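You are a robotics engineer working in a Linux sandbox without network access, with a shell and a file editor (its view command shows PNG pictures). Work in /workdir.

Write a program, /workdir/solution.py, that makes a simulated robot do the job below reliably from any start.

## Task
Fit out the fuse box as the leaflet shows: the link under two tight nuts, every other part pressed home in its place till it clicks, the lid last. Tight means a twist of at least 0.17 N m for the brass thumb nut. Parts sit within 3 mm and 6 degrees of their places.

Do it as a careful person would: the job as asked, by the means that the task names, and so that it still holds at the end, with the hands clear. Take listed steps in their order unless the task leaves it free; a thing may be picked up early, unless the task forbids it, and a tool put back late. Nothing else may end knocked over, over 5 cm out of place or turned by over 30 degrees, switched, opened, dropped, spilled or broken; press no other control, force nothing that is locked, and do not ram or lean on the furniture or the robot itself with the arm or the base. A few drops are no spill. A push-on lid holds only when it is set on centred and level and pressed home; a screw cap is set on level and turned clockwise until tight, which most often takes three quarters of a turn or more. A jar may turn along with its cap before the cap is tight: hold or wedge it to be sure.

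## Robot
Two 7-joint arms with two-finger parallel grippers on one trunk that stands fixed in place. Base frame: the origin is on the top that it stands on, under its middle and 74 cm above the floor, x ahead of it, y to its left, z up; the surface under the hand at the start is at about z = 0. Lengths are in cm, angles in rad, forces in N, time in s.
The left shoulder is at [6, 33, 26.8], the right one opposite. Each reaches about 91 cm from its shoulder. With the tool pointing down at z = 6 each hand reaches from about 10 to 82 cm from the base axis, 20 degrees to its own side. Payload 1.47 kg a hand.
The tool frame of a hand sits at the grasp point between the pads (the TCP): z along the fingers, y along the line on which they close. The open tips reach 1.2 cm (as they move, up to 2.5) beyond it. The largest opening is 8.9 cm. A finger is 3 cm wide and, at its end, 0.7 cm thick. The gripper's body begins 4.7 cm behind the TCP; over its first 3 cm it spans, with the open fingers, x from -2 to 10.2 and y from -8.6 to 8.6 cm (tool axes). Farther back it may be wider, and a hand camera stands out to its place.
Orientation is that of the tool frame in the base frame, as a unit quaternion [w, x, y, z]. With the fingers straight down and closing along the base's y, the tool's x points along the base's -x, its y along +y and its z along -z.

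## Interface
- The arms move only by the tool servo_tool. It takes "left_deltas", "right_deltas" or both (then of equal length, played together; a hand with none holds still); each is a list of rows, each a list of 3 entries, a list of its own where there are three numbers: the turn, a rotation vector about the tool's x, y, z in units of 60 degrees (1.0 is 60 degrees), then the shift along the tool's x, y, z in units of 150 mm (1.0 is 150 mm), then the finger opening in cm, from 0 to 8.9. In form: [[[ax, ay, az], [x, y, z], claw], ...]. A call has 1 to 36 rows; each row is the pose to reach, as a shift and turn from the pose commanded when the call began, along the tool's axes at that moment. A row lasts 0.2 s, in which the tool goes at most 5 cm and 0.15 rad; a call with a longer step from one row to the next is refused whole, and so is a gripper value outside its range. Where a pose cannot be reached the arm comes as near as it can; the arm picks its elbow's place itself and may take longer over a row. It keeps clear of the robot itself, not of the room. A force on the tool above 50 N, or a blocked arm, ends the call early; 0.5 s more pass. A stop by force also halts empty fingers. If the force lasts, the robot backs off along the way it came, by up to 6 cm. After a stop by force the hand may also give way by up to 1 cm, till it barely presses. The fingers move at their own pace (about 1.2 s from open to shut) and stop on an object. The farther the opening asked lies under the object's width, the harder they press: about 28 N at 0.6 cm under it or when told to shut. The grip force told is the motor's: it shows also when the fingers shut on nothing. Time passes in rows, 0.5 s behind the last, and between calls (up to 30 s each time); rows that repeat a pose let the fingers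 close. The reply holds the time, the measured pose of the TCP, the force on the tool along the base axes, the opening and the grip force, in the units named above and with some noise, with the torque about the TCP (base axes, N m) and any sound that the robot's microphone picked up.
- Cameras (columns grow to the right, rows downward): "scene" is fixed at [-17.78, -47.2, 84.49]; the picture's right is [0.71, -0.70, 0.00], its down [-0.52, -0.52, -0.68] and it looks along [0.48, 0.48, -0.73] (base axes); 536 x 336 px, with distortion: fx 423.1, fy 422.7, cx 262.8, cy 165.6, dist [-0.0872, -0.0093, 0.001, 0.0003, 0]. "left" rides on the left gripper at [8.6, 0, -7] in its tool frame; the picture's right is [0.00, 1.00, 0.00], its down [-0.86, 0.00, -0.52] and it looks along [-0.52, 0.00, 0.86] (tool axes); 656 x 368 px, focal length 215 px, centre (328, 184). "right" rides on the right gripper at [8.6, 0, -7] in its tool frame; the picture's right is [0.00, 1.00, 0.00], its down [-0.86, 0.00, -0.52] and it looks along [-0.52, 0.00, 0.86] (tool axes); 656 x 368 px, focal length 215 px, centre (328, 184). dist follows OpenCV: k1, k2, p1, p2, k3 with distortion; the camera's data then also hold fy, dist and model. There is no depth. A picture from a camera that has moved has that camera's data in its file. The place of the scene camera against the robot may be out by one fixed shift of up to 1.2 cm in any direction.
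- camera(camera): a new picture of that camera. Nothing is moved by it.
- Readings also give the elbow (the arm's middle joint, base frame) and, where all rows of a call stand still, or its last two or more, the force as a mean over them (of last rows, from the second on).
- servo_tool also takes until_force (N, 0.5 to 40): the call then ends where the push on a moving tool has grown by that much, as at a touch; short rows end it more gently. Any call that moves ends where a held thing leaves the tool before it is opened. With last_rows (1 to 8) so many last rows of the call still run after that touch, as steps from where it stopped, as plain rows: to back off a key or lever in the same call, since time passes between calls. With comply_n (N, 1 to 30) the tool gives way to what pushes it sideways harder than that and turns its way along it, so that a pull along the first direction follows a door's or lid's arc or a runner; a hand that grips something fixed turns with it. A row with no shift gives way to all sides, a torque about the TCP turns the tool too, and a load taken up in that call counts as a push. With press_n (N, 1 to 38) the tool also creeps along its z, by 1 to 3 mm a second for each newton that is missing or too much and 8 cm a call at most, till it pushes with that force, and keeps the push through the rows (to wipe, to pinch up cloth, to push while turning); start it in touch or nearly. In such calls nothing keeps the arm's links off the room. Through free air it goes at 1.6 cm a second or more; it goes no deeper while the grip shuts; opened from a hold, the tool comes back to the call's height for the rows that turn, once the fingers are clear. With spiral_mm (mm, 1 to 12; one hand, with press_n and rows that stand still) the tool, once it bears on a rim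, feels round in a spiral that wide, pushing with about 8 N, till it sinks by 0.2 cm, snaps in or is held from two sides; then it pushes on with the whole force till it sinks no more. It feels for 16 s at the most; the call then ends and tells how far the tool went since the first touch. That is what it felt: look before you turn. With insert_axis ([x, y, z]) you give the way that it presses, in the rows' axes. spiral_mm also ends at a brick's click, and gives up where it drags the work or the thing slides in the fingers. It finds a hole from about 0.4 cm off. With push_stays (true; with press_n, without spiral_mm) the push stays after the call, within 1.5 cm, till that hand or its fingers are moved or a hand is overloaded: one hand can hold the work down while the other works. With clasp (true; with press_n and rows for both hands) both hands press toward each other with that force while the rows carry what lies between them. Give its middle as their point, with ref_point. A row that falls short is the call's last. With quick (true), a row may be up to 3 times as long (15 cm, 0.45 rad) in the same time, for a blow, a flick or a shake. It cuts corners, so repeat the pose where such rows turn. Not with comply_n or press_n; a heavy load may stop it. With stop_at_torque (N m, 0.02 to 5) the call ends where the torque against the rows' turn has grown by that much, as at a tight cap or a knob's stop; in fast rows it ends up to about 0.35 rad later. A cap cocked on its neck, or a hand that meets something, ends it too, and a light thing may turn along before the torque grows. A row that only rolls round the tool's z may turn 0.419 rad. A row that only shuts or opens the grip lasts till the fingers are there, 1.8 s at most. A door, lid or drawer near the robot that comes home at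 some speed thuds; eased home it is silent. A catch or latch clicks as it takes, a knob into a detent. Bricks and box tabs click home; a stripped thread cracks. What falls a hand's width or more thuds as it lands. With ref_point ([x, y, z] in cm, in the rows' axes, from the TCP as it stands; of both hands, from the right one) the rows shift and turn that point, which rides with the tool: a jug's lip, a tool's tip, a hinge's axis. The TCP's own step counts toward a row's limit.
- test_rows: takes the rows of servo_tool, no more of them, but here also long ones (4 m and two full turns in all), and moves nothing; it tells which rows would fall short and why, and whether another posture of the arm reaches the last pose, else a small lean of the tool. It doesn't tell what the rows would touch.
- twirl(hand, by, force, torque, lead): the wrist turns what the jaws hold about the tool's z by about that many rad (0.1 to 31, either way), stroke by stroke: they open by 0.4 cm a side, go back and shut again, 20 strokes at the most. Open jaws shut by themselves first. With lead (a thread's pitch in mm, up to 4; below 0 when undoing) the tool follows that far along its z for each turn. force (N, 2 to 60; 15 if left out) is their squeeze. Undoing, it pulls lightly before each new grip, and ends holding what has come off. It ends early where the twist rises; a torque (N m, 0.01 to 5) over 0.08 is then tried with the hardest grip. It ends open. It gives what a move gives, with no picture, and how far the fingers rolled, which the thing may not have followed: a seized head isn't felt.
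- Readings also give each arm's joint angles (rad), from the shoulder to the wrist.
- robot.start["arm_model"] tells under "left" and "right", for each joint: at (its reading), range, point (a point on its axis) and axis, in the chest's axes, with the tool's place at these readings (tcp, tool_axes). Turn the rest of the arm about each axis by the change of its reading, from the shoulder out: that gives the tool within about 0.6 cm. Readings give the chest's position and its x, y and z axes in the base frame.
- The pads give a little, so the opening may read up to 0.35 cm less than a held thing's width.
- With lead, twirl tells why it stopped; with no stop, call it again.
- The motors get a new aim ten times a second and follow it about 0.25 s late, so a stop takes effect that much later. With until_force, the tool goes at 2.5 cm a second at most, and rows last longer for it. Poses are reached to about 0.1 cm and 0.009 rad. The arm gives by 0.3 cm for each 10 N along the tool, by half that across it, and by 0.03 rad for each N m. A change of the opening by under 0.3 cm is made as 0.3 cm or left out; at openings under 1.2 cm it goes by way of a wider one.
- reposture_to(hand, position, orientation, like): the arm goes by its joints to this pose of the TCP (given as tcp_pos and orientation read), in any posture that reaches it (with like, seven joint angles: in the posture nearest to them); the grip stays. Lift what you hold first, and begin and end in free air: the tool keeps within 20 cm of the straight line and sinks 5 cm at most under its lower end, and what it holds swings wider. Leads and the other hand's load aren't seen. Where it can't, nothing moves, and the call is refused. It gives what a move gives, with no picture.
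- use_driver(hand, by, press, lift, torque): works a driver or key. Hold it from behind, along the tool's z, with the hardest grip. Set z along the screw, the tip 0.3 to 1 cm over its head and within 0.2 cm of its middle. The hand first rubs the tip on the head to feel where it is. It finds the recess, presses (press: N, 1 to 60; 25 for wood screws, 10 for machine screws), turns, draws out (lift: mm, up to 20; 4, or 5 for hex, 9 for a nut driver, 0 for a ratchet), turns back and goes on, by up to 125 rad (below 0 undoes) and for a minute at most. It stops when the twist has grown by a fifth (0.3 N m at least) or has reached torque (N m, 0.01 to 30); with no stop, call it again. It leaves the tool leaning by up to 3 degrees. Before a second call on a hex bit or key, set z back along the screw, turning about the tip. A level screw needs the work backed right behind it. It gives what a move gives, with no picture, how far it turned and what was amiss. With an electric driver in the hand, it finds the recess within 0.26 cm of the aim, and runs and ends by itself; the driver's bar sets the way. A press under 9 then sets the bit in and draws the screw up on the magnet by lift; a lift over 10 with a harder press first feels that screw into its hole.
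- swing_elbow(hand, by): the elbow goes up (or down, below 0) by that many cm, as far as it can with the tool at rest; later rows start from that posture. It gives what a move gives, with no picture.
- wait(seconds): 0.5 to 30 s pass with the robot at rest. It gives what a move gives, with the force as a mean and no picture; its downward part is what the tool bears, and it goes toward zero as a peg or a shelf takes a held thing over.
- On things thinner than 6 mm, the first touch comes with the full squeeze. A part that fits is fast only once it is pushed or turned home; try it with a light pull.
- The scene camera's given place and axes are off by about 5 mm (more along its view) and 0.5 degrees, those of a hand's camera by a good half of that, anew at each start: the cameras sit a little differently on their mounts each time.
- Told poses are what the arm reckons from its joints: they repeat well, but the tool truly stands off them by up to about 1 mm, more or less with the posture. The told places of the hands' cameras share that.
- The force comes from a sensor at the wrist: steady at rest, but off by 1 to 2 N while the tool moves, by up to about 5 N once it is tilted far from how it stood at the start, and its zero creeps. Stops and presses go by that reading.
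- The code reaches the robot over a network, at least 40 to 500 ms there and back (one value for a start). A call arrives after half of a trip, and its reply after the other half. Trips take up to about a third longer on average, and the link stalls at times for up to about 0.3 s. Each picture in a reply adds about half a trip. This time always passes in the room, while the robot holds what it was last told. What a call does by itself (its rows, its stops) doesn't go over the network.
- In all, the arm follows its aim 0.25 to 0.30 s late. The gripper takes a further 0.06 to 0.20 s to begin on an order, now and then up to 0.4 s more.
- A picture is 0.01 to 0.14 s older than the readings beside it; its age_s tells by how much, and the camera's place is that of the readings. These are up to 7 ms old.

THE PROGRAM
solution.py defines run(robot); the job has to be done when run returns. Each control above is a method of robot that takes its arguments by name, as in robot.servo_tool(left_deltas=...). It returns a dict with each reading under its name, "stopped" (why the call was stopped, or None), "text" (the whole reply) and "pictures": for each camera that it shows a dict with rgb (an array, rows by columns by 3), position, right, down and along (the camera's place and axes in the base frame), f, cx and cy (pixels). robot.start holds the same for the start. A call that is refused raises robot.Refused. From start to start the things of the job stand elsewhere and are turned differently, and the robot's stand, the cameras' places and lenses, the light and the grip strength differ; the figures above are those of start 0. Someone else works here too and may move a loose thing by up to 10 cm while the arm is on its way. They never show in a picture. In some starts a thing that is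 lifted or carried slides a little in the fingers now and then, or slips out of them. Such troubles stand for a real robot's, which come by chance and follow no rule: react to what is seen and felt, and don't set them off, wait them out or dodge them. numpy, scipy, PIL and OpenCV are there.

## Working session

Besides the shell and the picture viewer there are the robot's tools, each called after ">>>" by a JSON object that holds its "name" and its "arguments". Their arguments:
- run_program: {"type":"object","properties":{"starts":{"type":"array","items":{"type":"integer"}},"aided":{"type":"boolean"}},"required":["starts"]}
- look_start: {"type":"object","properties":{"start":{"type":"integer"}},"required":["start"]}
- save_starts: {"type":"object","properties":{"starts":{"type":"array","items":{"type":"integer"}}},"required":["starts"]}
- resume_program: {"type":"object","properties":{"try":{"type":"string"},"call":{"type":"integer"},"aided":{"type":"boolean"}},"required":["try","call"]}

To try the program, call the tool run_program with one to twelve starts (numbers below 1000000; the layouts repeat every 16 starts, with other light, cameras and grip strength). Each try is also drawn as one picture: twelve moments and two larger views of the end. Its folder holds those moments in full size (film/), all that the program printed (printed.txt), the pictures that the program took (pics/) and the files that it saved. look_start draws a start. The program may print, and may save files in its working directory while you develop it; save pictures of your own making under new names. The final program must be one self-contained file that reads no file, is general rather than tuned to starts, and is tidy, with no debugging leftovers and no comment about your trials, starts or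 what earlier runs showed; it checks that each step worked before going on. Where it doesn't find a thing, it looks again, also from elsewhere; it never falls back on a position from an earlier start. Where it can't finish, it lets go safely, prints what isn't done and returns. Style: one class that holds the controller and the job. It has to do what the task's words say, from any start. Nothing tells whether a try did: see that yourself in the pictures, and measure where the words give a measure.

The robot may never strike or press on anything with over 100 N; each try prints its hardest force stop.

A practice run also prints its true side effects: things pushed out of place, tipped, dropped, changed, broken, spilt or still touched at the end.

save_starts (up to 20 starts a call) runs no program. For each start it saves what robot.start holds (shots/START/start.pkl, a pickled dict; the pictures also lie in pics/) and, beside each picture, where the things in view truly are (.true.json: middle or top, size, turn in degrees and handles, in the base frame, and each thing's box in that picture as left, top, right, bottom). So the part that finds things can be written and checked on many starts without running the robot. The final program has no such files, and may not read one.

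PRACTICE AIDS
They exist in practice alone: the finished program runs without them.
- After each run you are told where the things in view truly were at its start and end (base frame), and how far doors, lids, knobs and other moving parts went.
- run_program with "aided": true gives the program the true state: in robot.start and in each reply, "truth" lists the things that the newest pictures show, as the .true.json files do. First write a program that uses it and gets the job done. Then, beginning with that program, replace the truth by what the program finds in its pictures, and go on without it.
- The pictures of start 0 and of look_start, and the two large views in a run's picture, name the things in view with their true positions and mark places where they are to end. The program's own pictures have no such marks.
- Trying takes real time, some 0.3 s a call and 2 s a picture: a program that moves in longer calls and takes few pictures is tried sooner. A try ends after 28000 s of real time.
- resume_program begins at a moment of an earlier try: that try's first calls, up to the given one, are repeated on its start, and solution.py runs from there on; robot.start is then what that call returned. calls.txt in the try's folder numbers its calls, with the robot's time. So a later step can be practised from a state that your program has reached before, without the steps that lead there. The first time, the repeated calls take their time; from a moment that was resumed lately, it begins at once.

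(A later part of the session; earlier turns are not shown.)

```bash
cd /workdir && cat src/g_work*
```

```text
    # ---- picking up

    def failures_at(self, thing):
        return [failed for failed in self.failed_grasps if np.linalg.norm(failed[1][:3, 3] - thing.middle) < 4]

    def plan_grasp(self, thing, step=None, hands=HANDS, near=None, without=()):
        """The best grasp of a thing for a step (without one: only to move it), or None.

        A grasp near to a given tool pose is preferred, and those that have failed are shunned.
        """
        pins_hidden = thing.kind == "flasher" and thing.pose[2, 2] < -0.8
        if pins_hidden and any(rack.distance(thing.middle) < 0 for rack in self.racks):
            thing.pose, pins_hidden = axes(thing.pose[:3, 2], self.racks[1].pose[:3, 0], thing.pose[:3, 3]), False
        solids, best = self.obstacles(thing, *without), None
        failed = self.failures_at(thing)
        bulks = {hand: self.parked_bulk(OTHER[hand]) for hand in hands}
        setting = {hand: self.best_seat(hand, step, top_grip(thing.shape))[0] if step else np.inf for hand in HANDS}
        for grasp in grasps(thing, solids + KEEP_OUT):
            if best is not None and grasp.cost + 0.3 > best.cost:
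                break
            for hand in () if pins_hidden and grasp.use == "set" else hands:
                onward = {"set": setting[hand], "pass": setting[OTHER[hand]], "move": 0.0}[grasp.use]
                cost = grasp.cost + min(onward, MOVING) + abs(thing.middle[1] - 33 * SIDE[hand]) / 60
                for other, tool in failed:
                    alike = (np.abs(np.diag(tool[:3, :3].T @ grasp.tool[:3, :3])) > 0.97).all()
                    cost += 2 * alike + (other == hand) * (0.5 + 2 * within(grasp.tool, tool, 1.5, 10))
                cost += 0.7 * (near is not None and not within(grasp.tool, near, 3.0, 25.0))
                for back in (0, 7):
                    if cost < (best.cost if best else np.inf):
                        angles = self.posture(hand, grasp.tool @ shift(z=-back))
                        things, own = (-1, -1) if angles is None else self.arm_room(
                            hand, angles, body_spheres(grasp.opening), solids, bulks[hand])
                        cost += np.inf if things < 0.2 or own < 0.3 else 1.5 * max(0.0, 2.5 - own) + strain(angles)
                if cost < (best.cost if best else np.inf):
                    use = grasp.use if onward < MOVING else "move"
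                    best = SimpleNamespace(**{**vars(grasp), "cost": cost, "hand": hand, "use": use})
        return best

    def best_grasp(self, things, step=None):
        """The cheapest grasp of any of the things, with that thing; None if there is none."""
        plans = [(self.plan_grasp(thing, step), thing) for thing in things]
        return min((plan for plan in plans if plan[0]), key=lambda plan: plan[0].cost, default=None)

    def on_box(self, thing):
        x, y, z = place(inverse(self.box), thing.middle)
        return abs(x) < 8 and abs(y) < 11 and z > 3.3

    def fetch(self, step):
        """Pick up a thing for a step, or else make room for that; what has fallen onto the box goes first."""
        things = ([thing for thing in self.loose if self.on_box(thing)][:1]
                  or [thing for thing in self.loose if thing.kind == step.kind])
        step = step if things[0].kind == step.kind else None
        grasp, thing = self.best_grasp(things, step) or (None, things[0])
        if grasp and grasp.cost < AWKWARD and len(self.failures_at(thing)) < 3:
            return self.pick(grasp, thing, step)
        if not thing.reviewed:
            return self.inspect(thing)
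        near = [other for other in self.loose if other is not thing and len(self.failures_at(other)) < 3
                and clearance(thing.middle[None], moved([other.shape.hull], other.pose))[0] < 4.5]
        neighbour = near and self.plan_grasp(thing, without=near) and self.best_grasp(near)
        if neighbour:
            return self.pick(*neighbour)
        drag = self.plan_drag(thing)
        if drag:
            return self.drag(thing, *drag)
        if grasp:
            return self.pick(grasp, thing, step)
        self.loose.remove(thing)
        self.last_seen = thing.middle
        raise Setback(f"the {thing.kind} lies where it can't be got at")

    def pick(self, grasp, thing, step=None):
        """Take a thing after a close look."""
        hand = grasp.hand
        self.park(OTHER[hand])
        self.failed_grasps.append((hand, grasp.tool))
        self.grip(hand, WIDE if thing.kind == "lid" else grasp.opening)
        view = self.view_of(hand, thing.middle, 27 if thing.kind == "lid" else 16,
                            heading(grasp.tool) + np.array([90, -90, 135, -135, 180, 55, -55]))
        views = [view] if view else []
        for _ in range(3):
            hover = grasp.tool @ shift(z=-7)
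            self.travel(hand, hover)
            views = views[-2:] + [self.picture(hand)]
            self.failed_grasps.pop()
            thing = self.review(thing, views)
            grasp = self.plan_grasp(thing, step, [hand], grasp.tool)
            if grasp is None:
                raise Setback(f"the {hand} hand can't grip the {thing.kind}")
            self.failed_grasps.append((hand, grasp.tool))
            if within(grasp.tool @ shift(z=-7), hover, 3.0, 25.0):
                break
        self.note("grasp", thing.kind, hand, grasp.use, grasp.cost, grasp.opening, grasp.tool[:3, 3], grasp.tool[:3, 2])
        self.claw[hand] = grasp.opening
        self.travel(hand, grasp.tool @ shift(z=-7))
        self.move(hand, grasp.tool @ shift(z=-3.2), 2.0, until_force=12)
        self.move(hand, grasp.tool, 0.5, until_force=7)
        planned = top_grip(thing.shape) if thing.kind == "nut" and grasp.use == "set" else grasp.grip
        self.loose.remove(thing)
        self.last_seen = thing.middle
        self.mistakes += [thing] * int(thing.merit < CLEAR)
        self.take(hand, thing, planned, grasp.width, grasp.use)
        self.follow(hand, line(grasp.tool, shift(z=2) @ grasp.tool, 0.7) + line(shift(z=2) @ grasp.tool, hover, 3.0))
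        self.failed_grasps.pop()

    def take(self, hand, thing, grip, width, use):
        """Close the fingers on a thing; the pads centre and square it."""
        self.grip(hand, max(0.0, width - 1.2))
        self.note("closed", self.opening(hand), self.force(hand), self.readings[hand + "_gripper_force"])
        if abs(self.opening(hand) - width) > 0.35:
            raise Setback(f"the {thing.kind} isn't between the pads of the {hand} hand")
        miss = place(inverse(self.tool(hand)), thing.middle) - place(inverse(grip), thing.shape.middle)
        self.held[hand] = Held(thing.kind, shift(*miss * (1, 0, 1)) @ inverse(grip), self.opening(hand), use)

    def let_go(self, hand, slack, back):
        """Open the fingers a little and draw back along them."""
        self.held[hand] = None
        self.grip(hand, min(WIDE, self.opening(hand) + slack))
        self.glide(hand, self.tool(hand) @ shift(z=-back), 1.5)

    def drag_ways(self, thing, solids):
        """The shifts that would bring a thing more into the open, the best first."""
        cloud = place(thing.pose, thing.shape.faces[:, :3])
        cloud = cloud[cloud[:, 2] > min(cloud[:, 2].min() + 0.7, thing.middle[2])]
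        bars = [solid for solid in solids + ROBOT_SOLIDS if solid.corners[:, 2].max() > cloud[:, 2].min()]
        towers = [solid for solid in solids + KEEP_OUT if solid.corners[:, 2].max() > 12]

        def room(way):
            goal = (thing.middle + way)[None]
            return min(4.0, clearance(goal, bars)[0], clearance(goal + 3.1 * Z, towers)[0] / 3)

        least, ways = min(0.0, clearance(cloud, bars).min()) - 0.15, []
        for angle in range(0, 360, 15):
            for way in np.outer(np.arange(0.5, 7.1, 0.5), turn(Z, angle)[:3, 0]):
                if clearance(cloud + way, bars).min() < least:
                    break
                if np.linalg.norm(way) > 1.2 and room(way) > room(0 * way) + 0.3:
                    ways.append(way)
        return sorted(ways, key=lambda way: 0.1 * np.linalg.norm(way) - room(way))

    def plan_drag(self, thing):
        """A hand, its pose on a thing's top and the shift that draws the thing into the open; or None.

        The fingers go toward the highest and hindmost edge, where they stay in touch if the thing tips off a ledge.
        """
        solids = self.obstacles(thing)
        ways = self.drag_ways(thing, solids)[:40:2]
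        if not ways:
            return None
        body = place(thing.pose, thing.shape.solids[0].corners)
        edge = np.average(body, axis=0, weights=np.exp(body @ (8 * Z - 2 * unit(ways[0]))))
        hands = sorted(HANDS, key=lambda hand: hand != nearest_hand(thing.middle))
        for pitch, share, hand, yaw in itertools.product((0, 22, -22, 35, -35, 50), (0.6, 0), hands, range(0, 360, 30)):
            top = np.r_[(share * edge + (1 - share) * body.mean(0))[:2], body[:, 2].max()]
            tool = upright(top, yaw, pitch) @ shift(-np.sign(pitch) * PAD, 0, -tip_reach(0.0))
            bulk = self.parked_bulk(OTHER[hand])
            if all(self.reach(hand, tool @ shift(z=-back), least, bulk) is not None
                   for back, least in ((1.2, 0.0), (7, 1.5))):
                for way in ways:
                    path = (shift(*offset) @ tool for offset in np.linspace(0 * way, way, 5))
                    if (all(hand_room(frame, (0.0,), solids) > 0.05 for frame in path)
                            and self.reach(hand, shift(*way + Z) @ tool, 0.0, bulk) is not None):
                        return hand, tool, way
        return None

    def drag(self, thing, hand, tool, way):
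        """Draw a thing that can't be gripped into the open, with the shut fingers resting on it."""
        self.note("drag", thing.kind, thing.middle, hand, way, tool[:3, 2])
        self.failed_grasps, self.last_seen = [], thing.middle
        self.park(OTHER[hand])
        self.grip(hand, 0.0)
        self.travel(hand, tool @ shift(z=-7))
        self.loose.remove(thing)
        self.move(hand, tool @ shift(z=-1.2), 2.0, until_force=8)
        push = max(0.0, self.force(hand)[2]) + 5
        over = shift(z=0.3) @ tool
        self.follow(hand, line(self.commanded(hand), over, 0.2) + line(over, shift(z=-0.8) @ tool, 0.1), until_force=3)
        self.press(hand, push, 5, comply_n=9)
        self.glide(hand, shift(*way) @ self.tool(hand), 0.12, press_n=push, comply_n=12, until_force=22,
                   insert_axis=(-tool[2, :3]).tolist())
        self.aim[hand] = None
        self.note("dragged", self.tool(hand)[:3, 3] - tool[:3, 3], self.force(hand), self.readings["stopped"])
        self.last_seen = self.tool(hand)[:3, 3]
        self.glide(hand, shift(z=2) @ self.tool(hand) @ shift(z=-4))

    def free_spots(self, model):
        """Spots on the table for laying a part down, the best first."""
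        spots = level_grid(shift(32, self.box[1, 3], 0.4), 18, 40, 2.0).reshape(-1, 3)
        room = clearance(spots, self.obstacles() + ROBOT_SOLIDS) - np.linalg.norm(model.size[:2]) / 2
        x, y = spots[:, 0], np.abs(spots[:, 1])
        costs = (np.hypot(x - 24, np.maximum(0, y - 12)) + 12 * np.maximum(0, 5.5 - room)
                 + 5 * np.maximum(0, 27 - np.hypot(x - 6, y - 33)))
        return spots[np.argsort(costs)[:40]] * (1, 1, 0)

    def laying_poses(self, hand):
        """Tool poses that bring what a hand holds onto a free spot, turned so that it's easier to take."""
        held, bulk = self.held[hand], self.parked_bulk(OTHER[hand])
        fingers = hand_spheres(round(min(WIDE, held.width + 1.2), 1))
        spots = self.free_spots(held.shape)
        for _, pitch in laying_pitches(held.kind, inverse(held.pose))[:6]:
            tool = upright((0, 0, 0), 0, pitch)
            spheres = carried(tool, fingers)
            lowest = min(place(tool @ held.pose, held.shape.faces[:, :3])[:, 2].min() + 0.15,
                         (spheres[:, 2] - spheres[:, 3]).min() - 0.08)
            tool = shift(*-place(tool, held.middle)[:2], -lowest) @ tool
            for spot, yaw in itertools.product(spots, range(0, 360, 45)):
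                laid = shift(*spot) @ turn(Z, yaw) @ tool
                postures = (self.reach(hand, frame, margin, bulk) for frame, margin in (
                    (shift(z=1.2) @ laid, 0.1), (shift(z=7) @ laid, 1.0), (shift(z=2) @ laid @ shift(z=-6), 0.5)))
                if all(angles is not None and strain(angles) < 0.3 for angles in postures):
                    yield laid

    def put_aside(self, hand):
        """Lay what a hand holds on a free spot of the table."""
        held = self.held[hand]
        self.park(OTHER[hand])
        for tool in itertools.islice(self.laying_poses(hand), 0, 30, 5):
            with contextlib.suppress(NoWay):
                self.travel(hand, shift(z=7) @ tool)
                self.move(hand, shift(z=1.2) @ tool, 2.0)
                break
        else:
            raise Setback(f"there is no free spot for the {held.kind}")
        self.glide(hand, tool, 0.25, until_force=4)
        frame = self.tool(hand) @ held.pose
        rest = levelled(held.shape, frame)
        self.note("aside", held.kind, frame[:3, 3], tool[:3, 2], gap(frame, rest))
        self.loose.append(Thing(held.kind, rest))
        self.let_go(hand, 1.2, 6)

    # ---- passing a part to the other hand

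    def meeting(self, giver):
        """Where the hands can meet: the part's pose, and the taking hand's grip on it."""
        taker, held = OTHER[giver], self.held[giver]
        grip = inverse(held.pose)
        turns = taking_spins(held.shape, grip, self.opening(giver) + 0.1) or (0, 180)
        inward = axes(grip[:3, 2] + Z, Z - grip[:3, 2])
        spots = [(x, y, z) for z in (10, 13, 17) for x in (21, 25) for y in (0, 6, -6)]
        bulks = {hand: self.parked_bulk(OTHER[hand]) for hand in HANDS}
        for spot, tilt, lean, spin in itertools.product(spots, (30, 45), (0, 15, -15), turns):
            frame = shift(*spot) @ turn(Y, tilt) @ turn(X, lean) @ axes(-Z, Y * SIDE[giver]) @ inverse(inward)
            take = top_grip(held.shape, spin)
            postures = (self.reach(hand, frame @ tool @ shift(z=-back), 2.0, bulks[hand])
                        for hand, tool in ((giver, grip), (taker, take)) for back in (0, 9))
            if all(angles is not None and strain(angles) < 0.2 for angles in postures):
                return frame, take
        raise Setback(f"the hands can't meet to pass the {held.kind}")

    def hand_over(self, giver):
        taker, held = OTHER[giver], self.held[giver]
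        self.park(taker)
        frame, grip = self.meeting(giver)
        self.travel(giver, frame @ inverse(held.pose))
        self.grip(taker, hold_width(held.shape) + 1.3)
        self.travel(taker, frame @ grip @ shift(z=-9))
        self.measure_held(giver, self.picture(taker))
        if gap(frame, self.tool(giver) @ held.pose)[1] > 20:
            raise Setback(f"the {held.kind} sits turned in the {giver} hand")
< truncated lines 260-261 >
..., frame @ grip @ shift(z=-2.5), 2.0)
        self.move(taker, frame @ grip, 0.5, until_force=6)
        self.take(taker, Thing(held.kind, frame), grip, hold_width(held.shape), "set")
        self.let_go(giver, 1.2, 6)

    # ---- setting parts in

    def best_seat(self, hand, step, grip):
        """The cost for a hand of setting in a part with that grip, and the seat turned the better way round."""
        options, bulk = [(np.inf, None)], self.parked_bulk(OTHER[hand])
        for spin in (0, 180):
            seat = self.box @ step.seat @ turn(Z, spin)
            postures = [self.reach(hand, shift(z=up) @ seat @ grip, -9, bulk) for up in (0, 5)]
            if all(angles is not None for angles in postures):
                options.append((strain(postures[0]) + abs(postures[0][6]) / 10, seat))
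        return min(options, key=first)

    def hover_over(self, hand, step, height):
        """Bring the held part over its place; gives its seat, turned as it will go in."""
        held = self.held[hand]
        seat = self.best_seat(hand, step, inverse(held.pose))[1]
        if seat is None:
            raise Setback(f"the {hand} hand can't reach the place of the {held.kind}")
        self.park(OTHER[hand])
        self.travel(hand, shift(z=height) @ seat @ inverse(held.pose))
        view = self.side_view(hand) if held.kind != "nut" else None
        if view:
            self.measure_held(hand, view)
        return seat

    def height(self, hand, seat):
        """How far the held part stands over its seat."""
        return (self.tool(hand) @ self.held[hand].pose)[2, 3] - seat[2, 3]

    def lower(self, hand, seat, height, force, step=0.2):
        self.glide(hand, shift(z=height) @ seat @ inverse(self.held[hand].pose), step, until_force=force)
        self.note("lower", force, self.height(hand, seat), self.force(hand), self.readings.get("heard"), str(self.readings["stopped"])[:17])
        return self.height(hand, seat)

    def press(self, hand, force, rows=8, **options):
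        """Push straight down with a force; the hand gives way to the sides, so that pins don't jam."""
        self.aim[hand] = None
        self.stand(hand, rows, press_n=force, insert_axis=(-self.tool(hand)[2, :3]).tolist(),
                   **(options or {"comply_n": 1.5}))
        self.note("press", force, options, self.tool(hand)[:3, 3], self.force(hand), self.readings.get("heard"))

    def ease_off(self, hand):
        self.press(hand, 1, 6, comply_n=1)

    def feel_for_hole(self, hand, seat, height, force):
        """Start anew from over the seat and feel round for the opening; gives the height that the part gets to."""
        self.ease_off(hand)
        self.move(hand, shift(z=0.6) @ self.tool(hand))
        self.lower(hand, seat, height + 0.6, 6)
        self.lower(hand, seat, height - 0.4, 3)
        self.press(hand, force, 2, spiral_mm=5)
        self.note("spiral", self.height(hand, seat), self.readings["stopped"])
        return self.height(hand, seat)

    def plug_in(self, hand, step):
        """Find the socket with the part's pins, and push the part home till it clicks."""
        seat = self.hover_over(hand, step, 5.0 if step.kind == "lid" else 3.0)
        self.clicked = False
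        self.lower(hand, seat, 1.8, 6, 0.7)
        self.lower(hand, seat, 0.6, 5)
        height = self.height(hand, seat)
        if height < 1.6:
            self.press(hand, 14, 6)
            height = self.height(hand, seat)
        self.note("gate", height)
        if height > 1.6 or height > 0.78 and self.feel_for_hole(hand, seat, 1.1, 12) > 0.8:
            self.ease_off(hand)
            self.last_seen = seat[:3, 3]
            raise Setback(f"the {step.kind} doesn't go into its place")
        if not self.clicked:
            self.press(hand, 28)
        self.ease_off(hand)
        self.note("pressed", self.height(hand, seat), self.clicked)
        self.let_go(hand, 0.7, 4)
        if not self.clicked:
            self.push_home(hand, step, seat)

    def push_home(self, hand, step, seat):
        """Push on the top of a part that stands in its socket, with the fingers shut."""
        top = axes(-Z, self.tool(hand)[:3, 0], seat[:3, 3] + tip_reach(0.0) * Z)
        self.last_seen = seat[:3, 3]
        self.grip(hand, 0.0)
        self.move(hand, shift(z=1.5) @ top)
        self.glide(hand, top, 0.2, until_force=5)
        self.press(hand, 36, 12)
        self.note("pushed", self.tool(hand)[2, 3] - top[2, 3], self.clicked)
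        self.glide(hand, shift(z=5) @ self.tool(hand))
        if not self.clicked:
            raise Setback(f"the {step.kind} didn't click home")

    def is_caught(self, hand):
        """Whether a stud stops the held part both ways when it's pushed gently to the sides."""
        start = self.tool(hand)
        for side in (1, -1):
            free = self.glide(hand, start @ shift(0.7 * side), 0.12, until_force=3.5)
            self.note("wiggle", free, (inverse(start) @ self.tool(hand))[:3, 3], self.force(hand))
            self.glide(hand, start, 0.3)
            if free:
                return False
        return True

    def slip_on(self, hand, step, rest):
        """Lower a part over the studs till it rests at that height over its seat; gives the seat."""
        seat = self.hover_over(hand, step, 3.3)
        self.lower(hand, seat, 2.1, 5, 0.7)
        height = self.lower(hand, seat, rest - 0.6, 4)
        if height > rest + 0.25:
            self.feel_for_hole(hand, seat, height, 6)
            self.ease_off(hand)
        if self.height(hand, seat) > rest + 0.6 or not self.is_caught(hand):
            self.held[hand].setbacks += 1
            raise Setback(f"the {step.kind} doesn't slip onto its stud")
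        return seat

    def lay_link(self, hand, step):
        self.slip_on(hand, step, 0.0)
        self.let_go(hand, 0.8, 5)

    def screw_on(self, hand, step):
        """Slip a nut onto its stud and spin it down for as long as it stands over the link's body."""
        seat = self.slip_on(hand, step, 0.55)
        self.held[hand], self.threaded[step] = None, hand
        self.grip(hand, NUT + 0.8)
        self.move(hand, shift(*seat[:2, 3], seat[2, 3] + 2.5) @ axes(-Z, self.tool(hand)[:3, 0]), 0.5)
        self.aim[hand] = None
        self.call("twirl", hand=hand, by=14.5, force=15)
        self.note("twirl", self.tool(hand)[:3, 3], self.opening(hand), self.readings["text"][-60:].replace("\n", " "))
        self.grip(hand, NUT + 0.9)
        self.move(hand, shift(z=2.5) @ self.tool(hand))

    def turning_cost(self, hand, tool):
        """How awkward it is for a hand to swing to and fro about an upright tool pose."""
        bulk = self.parked_bulk(OTHER[hand])
        postures = [self.reach(hand, tool @ turn(Z, angle), -9, bulk) for angle in (SWING, -SWING)]
        return sum(9.0 if angles is None else abs(angles[6]) for angles in postures)

    def tighten(self, hand, step):
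        """Turn a nut home in short strokes, with the pads set off so that they miss the link's body."""
        top = (self.box @ step.seat)[:3, 3]
        away = unit(top - place(self.box, (*np.mean(STUDS, axis=0), top[2])))
        frames = [axes(-Z, sign * away, away + tip_reach(NUT) * Z) for sign in (1, -1)]
        start = min(frames, key=lambda frame: self.turning_cost(hand, shift(*top) @ frame))

        def at(angle, height=-1.0):
            return shift(*top) @ turn(Z, angle) @ shift(z=height) @ start

        def twist():
            """The torque on the hand about the stud."""
            lever = (self.tool(hand)[:3, 3] - top) / 100
            return self.readings[hand + "_moment"][2] + np.cross(lever, self.force(hand))[2]

        def centre():
            """Shut pads stand evenly about the stud, which tells where it truly is."""
            tool = self.tool(hand)
            top[:] += 0.4 * tool[:3, 1] * (tool[:3, 1] @ (tool[:3, 3] - top))

        def lost(what):
            del self.threaded[step]
            self.last_seen = top
            return Setback(what)

        def stroke(swing, torque=None):
            """Grip anew and turn from that angle to its opposite; tells whether the twist rose to that torque."""
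            now = np.degrees(rotation_vector(self.commanded(hand) @ inverse(start))[2])
            path = [self.commanded(hand)] + [at(angle) for angle in np.linspace(now, swing, 10)[1:]] + [at(swing)]
            if not self.follow(hand, path, [NUT + 0.8] * 10 + [NUT - 1.2]):
                raise Setback("the fingers have met something beside the nut")
            if abs(self.opening(hand) - NUT) > 0.4:
                raise lost("the nut isn't on its stud")
            centre()
            options = {"stop_at_torque": max(0.05, torque - (twist() - zero))} if torque else {}
            free = self.follow(hand, [at(angle) for angle in np.linspace(swing, -swing, 12)[1:]], **options)
            self.note("stroke", swing, torque, options, free, twist() - zero, self.force(hand), top - (self.box @ step.seat)[:3, 3])
            if free:
                centre()
            return not free

        def holds():
            """Pull the nut tight as far as the pads carry; tells whether it then stands up to more than is asked."""
            stroke(SWING / 2)
            return stroke(SWING / 2, TIGHT)

        self.park(OTHER[hand])
        self.claw[hand] = NUT + 0.9
        self.travel(hand, at(0, 4.0))
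        self.move(hand, at(0, 1.8))
        if not self.glide(hand, at(0), 0.4, until_force=6):
            raise lost("the fingers don't get down beside the nut")
        self.stand(hand, 4)
        zero = twist()
        if not any(stroke(SWING, 0.17) and holds() for _ in range(48)):
            raise Setback("the nut doesn't get tight")
        print(f"The nut has stopped a stroke at a twist of {TIGHT} N m.")
        stroke(SWING / 2)
        self.grip(hand, NUT + 0.8)
        self.move(hand, at(0, 1.2))
        self.grip(hand, 0.0)
        self.glide(hand, at(0, -0.5), 0.15, until_force=4)
        proud = self.tool(hand)[2, 3] - tip_reach(0.0) - top[2]
        self.note("top", proud)
        self.move(hand, at(0, 5.0))
        if proud > 0.2:
            raise Setback("the nut has jammed above the link")

    # ---- the steps in their order

    def take_stock(self, step):
        """Tells whether a nut that was thought loose stands on its stud, so that only turning it is left."""
        seat = self.box @ step.seat
        for thing in self.loose:
            if thing.kind == step.kind == "nut" and thing.pose[2, 2] < -0.9 and np.linalg.norm(
                    (thing.pose[:3, 3] - seat[:3, 3]) / (0.35, 0.35, 0.9)) < 1:
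                self.loose.remove(thing)
                self.threaded[step] = min(HANDS, key=lambda hand: self.best_seat(hand, step, top_grip(thing.shape))[0])
                return True
        return False

    def advance(self, step):
        """Make the next move toward a step; tells whether the step is done."""
        hand = next((hand for hand in HANDS if self.held[hand]), None)
        if step in self.threaded:
            self.tighten(self.threaded[step], step)
            return True
        if hand is None:
            if self.last_seen is not None or not any(thing.kind == step.kind for thing in self.loose):
                self.search(step.kind, self.setbacks)
            if not self.take_stock(step):
                self.fetch(step)
        elif self.held[hand].use == "move" or self.held[hand].kind != step.kind or self.held[hand].setbacks > 1:
            self.put_aside(hand)
        elif self.held[hand].use == "pass":
            self.hand_over(hand)
        elif step.kind == "nut":
            self.screw_on(hand, step)
        else:
            (self.lay_link if step.kind == "link" else self.plug_in)(hand, step)
            return True
        return False

    def recover(self):
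        """After a setback, draw the empty hands back from things and lift what is held."""
        for hand in sorted(HANDS, key=lambda hand: self.held[hand] is not None):
            self.aim[hand] = None
            tool = self.tool(hand)
            low = room_left(carried(tool, self.load_spheres(hand)), self.obstacles() + [TABLE]) < 3
            if self.held[hand]:
                self.held[hand].setbacks += 1
                if low:
                    self.glide(hand, shift(z=4) @ tool, 1.0)
            elif low or gap(tool, self.tool(OTHER[hand]))[0] < 8:
                self.grip(hand, min(WIDE, self.opening(hand) + 0.8 * (self.opening(hand) > self.claw[hand] + 0.2)))
                self.glide(hand, tool @ shift(z=-6), 1.5)

    def try_to(self, action, *arguments):
        """The result of an action; None after a setback, from which the hands have then drawn back."""
        try:
            return action(*arguments)
        except Exception as setback:
            print(f"Setback: {setback}.")
            self.note("SETBACK", setback if isinstance(setback, Setback) else __import__("traceback").format_exc())
            self.setbacks += 1
            with contextlib.suppress(Setback):
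                self.recover()
        return None

    def fit(self, step):
        """Do one step of the leaflet, unless setbacks keep coming."""
        self.setbacks = 0
        for _ in range(36):
            if self.try_to(self.advance, step):
                self.seated.append(Thing(step.kind, self.box @ step.seat))
                self.todo.remove(step)
                self.last_seen = None
                self.save()
                return
            if self.setbacks > 9:
                return

    def set_down(self, hand):
        """Lower what a hand holds till it touches something, and let go."""
        self.glide(hand, shift(z=-self.tool(hand)[2, 3]) @ self.tool(hand), 0.5, until_force=4)
        self.let_go(hand, 1.2, 6)

    def finish(self):
        """Lay down what is still held, take the hands back to where they began and tell what isn't done."""
        for hand in HANDS * 3:
            if self.held[hand]:
                self.try_to(self.put_aside, hand)
        for hand in HANDS:
            if self.held[hand]:
                self.try_to(self.set_down, hand)
        for hand in HANDS * 2:
            self.try_to(self.park, hand)
        for hand in HANDS:
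            self.try_to(self.travel, hand, self.home[hand])
        print("Not done: " + ", ".join(step.kind for step in self.todo) + "." if self.todo else "All is fitted.")

    def run(self):
        if any(self.try_to(self.survey) for _ in range(3)):
            self.save()
            self.work()
        self.finish()

    def work(self):
        """Go through the leaflet; a step that fails gets a second turn at the end of its group."""
        for group in LEAFLET_STEPS:
            for step in group * 2:
                if step in self.todo:
                    self.fit(step)
            if any(step in self.todo for step in group):
                return
```

```bash
cd /workdir; cat dev/al.py; wc -l runs/058_start147/calls.txt; ls runs/058_start147/pics | wc -l; cat mk mkfinal
```

```text
from lib import *
import re
run=sys.argv[1]; a,b=int(sys.argv[2]),int(sys.argv[3])
num=lambda f:int(re.findall(r'(\d+)_\w+.png',f)[0])
fs=sorted([f for f in glob.glob(f'runs/{run}/pics/*.png') if num(f)>0],key=num)
calls=[l.split() for l in open(f'runs/{run}/calls.txt')]
i=0; prev=0; out=[]
for c in calls:
    n=int(c[0]); s=f"{n} {c[3][:5]} {float(c[1])-prev:.1f}"; prev=float(c[1])
    if c[3]=='camera':
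        f=fs[i]; i+=1
        if a<=n<=b:
            p=load_pic(f); T=axes(p['along'],p['right'],p['position'])@inverse(CAMERA)
            s+=f" t{c[1]} [{f.split('/')[-1]} {T[:3,3].round(1)} z{T[:3,2].round(2)} x{T[:3,0].round(2)}]\n"
    if a<=n<=b: out.append(s)
print('; '.join(out))
1476 runs/058_start147/calls.txt
594
#!/usr/bin/env bash
cd /workdir; cat src/*.py "$@" > solution.py; python3 -m py_compile solution.py && wc -l solution.py
#!/usr/bin/env bash
# final build: src without the dev notes, plus run()
cd /workdir; cat src/*.py | grep -v '^ *self\.\(note\|dump\|save\)(' > solution.py
printf '\n\ndef run(robot):\n    FuseBoxJob(robot).run()\n' >> solution.py
python3 -m py_compile solution.py && wc -l solution.py
```

View /workdir/runs/058_start147/film.png

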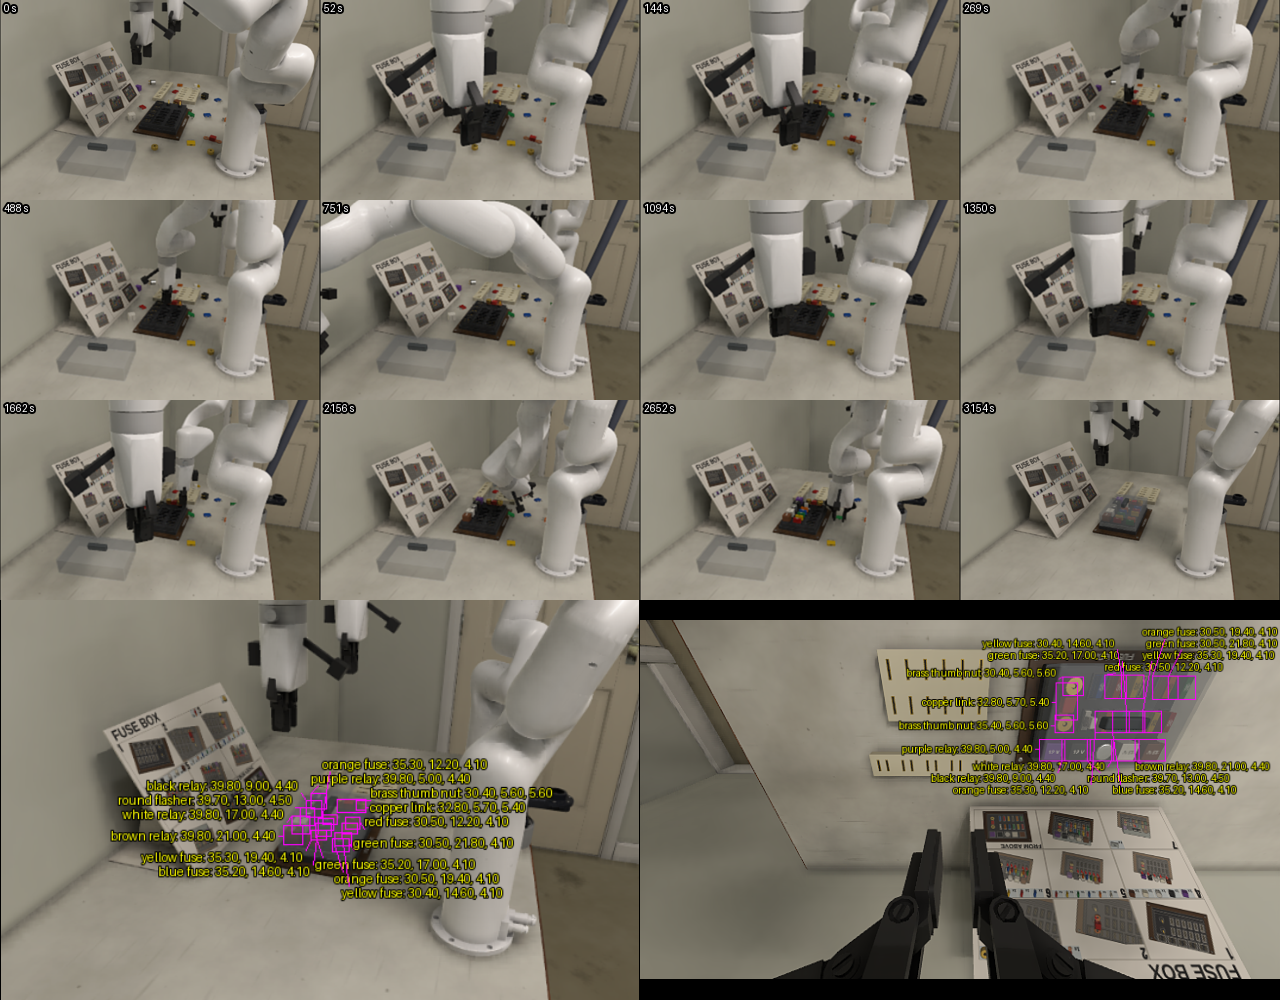

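```bash
cd /workdir && ./mk >/dev/null; awk '$2>200 && $2<1100' runs/058_start147/calls.txt | awk '{print $1}' | sed -n '1p;$p'; grep -n twirl runs/058_start147/calls.txt; ./py dev/al.py 058_start147 90 260 | cut -c1-260
```

```text
87
447
124:124 328.1 s twirl
592:592 1489.5 s twirl
90 servo 0.9; 91 servo 1.5; 92 servo 1.5; 93 repos 7.2; 94 repos 1.9; 95 servo 2.3; 96 repos 6.1; 97 servo 1.3; 98 camer 0.1 t225.6 [121_left.png [33.6 32.3  7.4] z[-0.09  0.06 -0.99] x[-0.81  0.57  0.11]]
; 99 servo 1.5; 100 repos 6.3; 101 servo 1.1; 102 camer 0.1 t234.6 [125_left.png [32.8 32.8 10.1] z[-0. -0. -1.] x[-0.57 -0.82  0.  ]]
; 103 servo 4.7; 104 servo 2.2; 105 servo 2.1; 106 servo 1.7; 107 servo 1.6; 108 repos 4.3; 109 servo 1.1; 110 servo 1.2; 111 servo 2.1; 112 servo 1.8; 113 servo 0.9; 114 servo 1.1; 115 servo 2.3; 116 servo 7.1; 117 servo 1.9; 118 servo 1.4; 119 servo 0.9; 120
; 191 repos 2.8; 192 camer 0.1 t534.1 [227_left.png [28.9 27.9 16.9] z[-0.28 -0.   -0.96] x[-0.96  0.    0.28]]
; 193 repos 7.4; 194 camer 0.2 t541.7 [230_left.png [53.4 56.6 17. ] z[-0.28  0.   -0.96] x[-0.96 -0.    0.28]]
; 195 repos 1.9; 196 camer 0.2 t543.8 [232_left.png [28.9 56.6 17. ] z[-0.28 -0.01 -0.96] x[-0.96  0.    0.28]]
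; 197 repos 7.2; 198 camer 0.1 t551.1 [234_left.png [10.7 56.2 17. ] z[ 0.   -0.28 -0.96] x[-0.   -0.96  0.28]]
; 199 repos 4.7; 200 repos 2.2; 201 camer 0.1 t558.1 [237_right.png [ 53.9 -30.6  16.9] z[ 0.28  0.   -0.96] x[ 0.96 -0.    0.28]]
; 202 repos 5.2; 203 camer 0.2 t563.5 [239_right.png [ 28.5 -30.6  16.9] z[-0.28 -0.   -0.96] x[-0.96  0.    0.28]]
; 204 repos 2.6; 205 camer 0.1 t566.2 [241_right.png [52.9 -1.9 16.9] z[-0.28  0.   -0.96] x[-0.96 -0.    0.28]]
; 206 repos 2.0; 207 camer 0.1 t568.3 [243_right.png [28.4 -1.9 16.9] z[-0.28 -0.   -0.96] x[-0.96  0.    0.28]]
; 208 repos 3.5; 209 camer 0.2 t572.0 [246_right.png [10.2 -1.4 17. ] z[-0.    0.28 -0.96] x[0.   0.96 0.28]]
; 210 repos 10.6; 211 repos 2.8; 212 camer 0.1 t585.5 [249_right.png [ 60.9 -40.6  16.9] z[ 0.   -0.28 -0.96] x[-0.   -0.96  0.28]]
; 213 repos 3.2; 214 camer 0.1 t588.8 [251_right.png [ 28.9 -40.6  16.9] z[ 0.   -0.28 -0.96] x[-0.   -0.96  0.28]]
; 215 repos 5.8; 216 servo 1.2; 217 camer 0.2 t596.0 [254_right.png [56.3 -5.2 16.3] z[-0.02 -0.   -1.  ] x[-1.    0.    0.02]]
; 218 repos 6.9; 219 camer 0.1 t603.0 [257_right.png [28.9 -5.6 16.9] z[ 0.   -0.28 -0.96] x[-0.   -0.96  0.28]]
; 220 repos 4.2; 221 servo 1.1; 222 camer 0.1 t608.4 [260_right.png [ 8.5 -4.7 16.9] z[ 0.    0.28 -0.96] x[0.   0.96 0.28]]
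; 223 repos 3.5; 224 repos 2.4; 225 repos 2.9; 226 servo 1.2; 227 camer 0.1 t618.5 [265_left.png [61.3 28.8 23.7] z[ 0.   -0.28 -0.96] x[-0.   -0.96  0.28]]
; 228 servo 1.1; 229 repos 2.3; 230 camer 0.1 t622.0 [268_left.png [29.2 30.7 16.9] z[ 0.   -0.28 -0.96] x[-0.   -0.96  0.28]]
; 231 repos 3.4; 232 camer 0.1 t625.5 [270_left.png [61.2 65.7 17. ] z[ 0.   -0.28 -0.96] x[-0.   -0.96  0.28]]
; 233 repos 2.4; 234 camer 0.1 t628.0 [272_left.png [29.2 65.7 17. ] z[-0.   -0.28 -0.96] x[-0.   -0.96  0.28]]
; 235 repos 2.2; 236 camer 0.1 t630.3 [274_left.png [ 9.2 66.1 17. ] z[ 0.28  0.   -0.96] x[0.96 0.   0.28]]
; 237 repos 5.4; 238 repos 8.1; 239 repos 3.0; 240 camer 0.2 t647.0 [279_left.png [ 13.5 -13.2  22.4] z[ 0.    0.02 -1.  ] x[0.   1.   0.02]]
; 241 swing 1.0; 242 repos 7.2; 243 camer 0.2 t655.4 [282_left.png [45.8  1.2 17. ] z[-0.28 -0.   -0.96] x[-0.96 -0.    0.28]]
; 244 repos 2.4; 245 camer 0.1 t657.9 [284_left.png [28.9  1.2 17. ] z[-0.28 -0.   -0.96] x[-0.96 -0.    0.28]]
; 246 repos 7.9; 247 camer 0.1 t665.9 [286_left.png [13.6  1.7 17. ] z[-0.    0.28 -0.96] x[-0.    0.96  0.28]]
; 248 repos 4.0; 249 camer 0.1 t670.0 [289_left.png [46.7 24.6 17. ] z[ 0.28 -0.   -0.96] x[0.96 0.   0.28]]
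; 250 repos 4.6; 251 camer 0.1 t674.7 [291_left.png [28.8 24.6 17. ] z[-0.28  0.   -0.96] x[-0.96 -0.    0.28]]
; 252 repos 7.5; 253 camer 0.2 t682.4 [293_left.png [45.8 47.1 17. ] z[-0.28 -0.   -0.96] x[-0.96  0.    0.28]]
; 254 repos 2.4; 255 camer 0.1 t684.9 [295_left.png [28.9 47.1 17. ] z[-0.28 -0.   -0.96] x[-0.96  0.    0.28]]
; 256 repos 4.6; 257 repos 3.8; 258 camer 0.1 t693.4 [298_right.png [ 45.4 -21.1  16.9] z[-0.28 -0.   -0.96] x[-0.96 -0.    0.28]]
; 259 repos 2.5; 260 camer 0.1 t696.0 [300_right.png [ 28.5 -21.1  16.9] z[-0.28 -0.   -0.96] x[-0.96  0.    0.28]]
```

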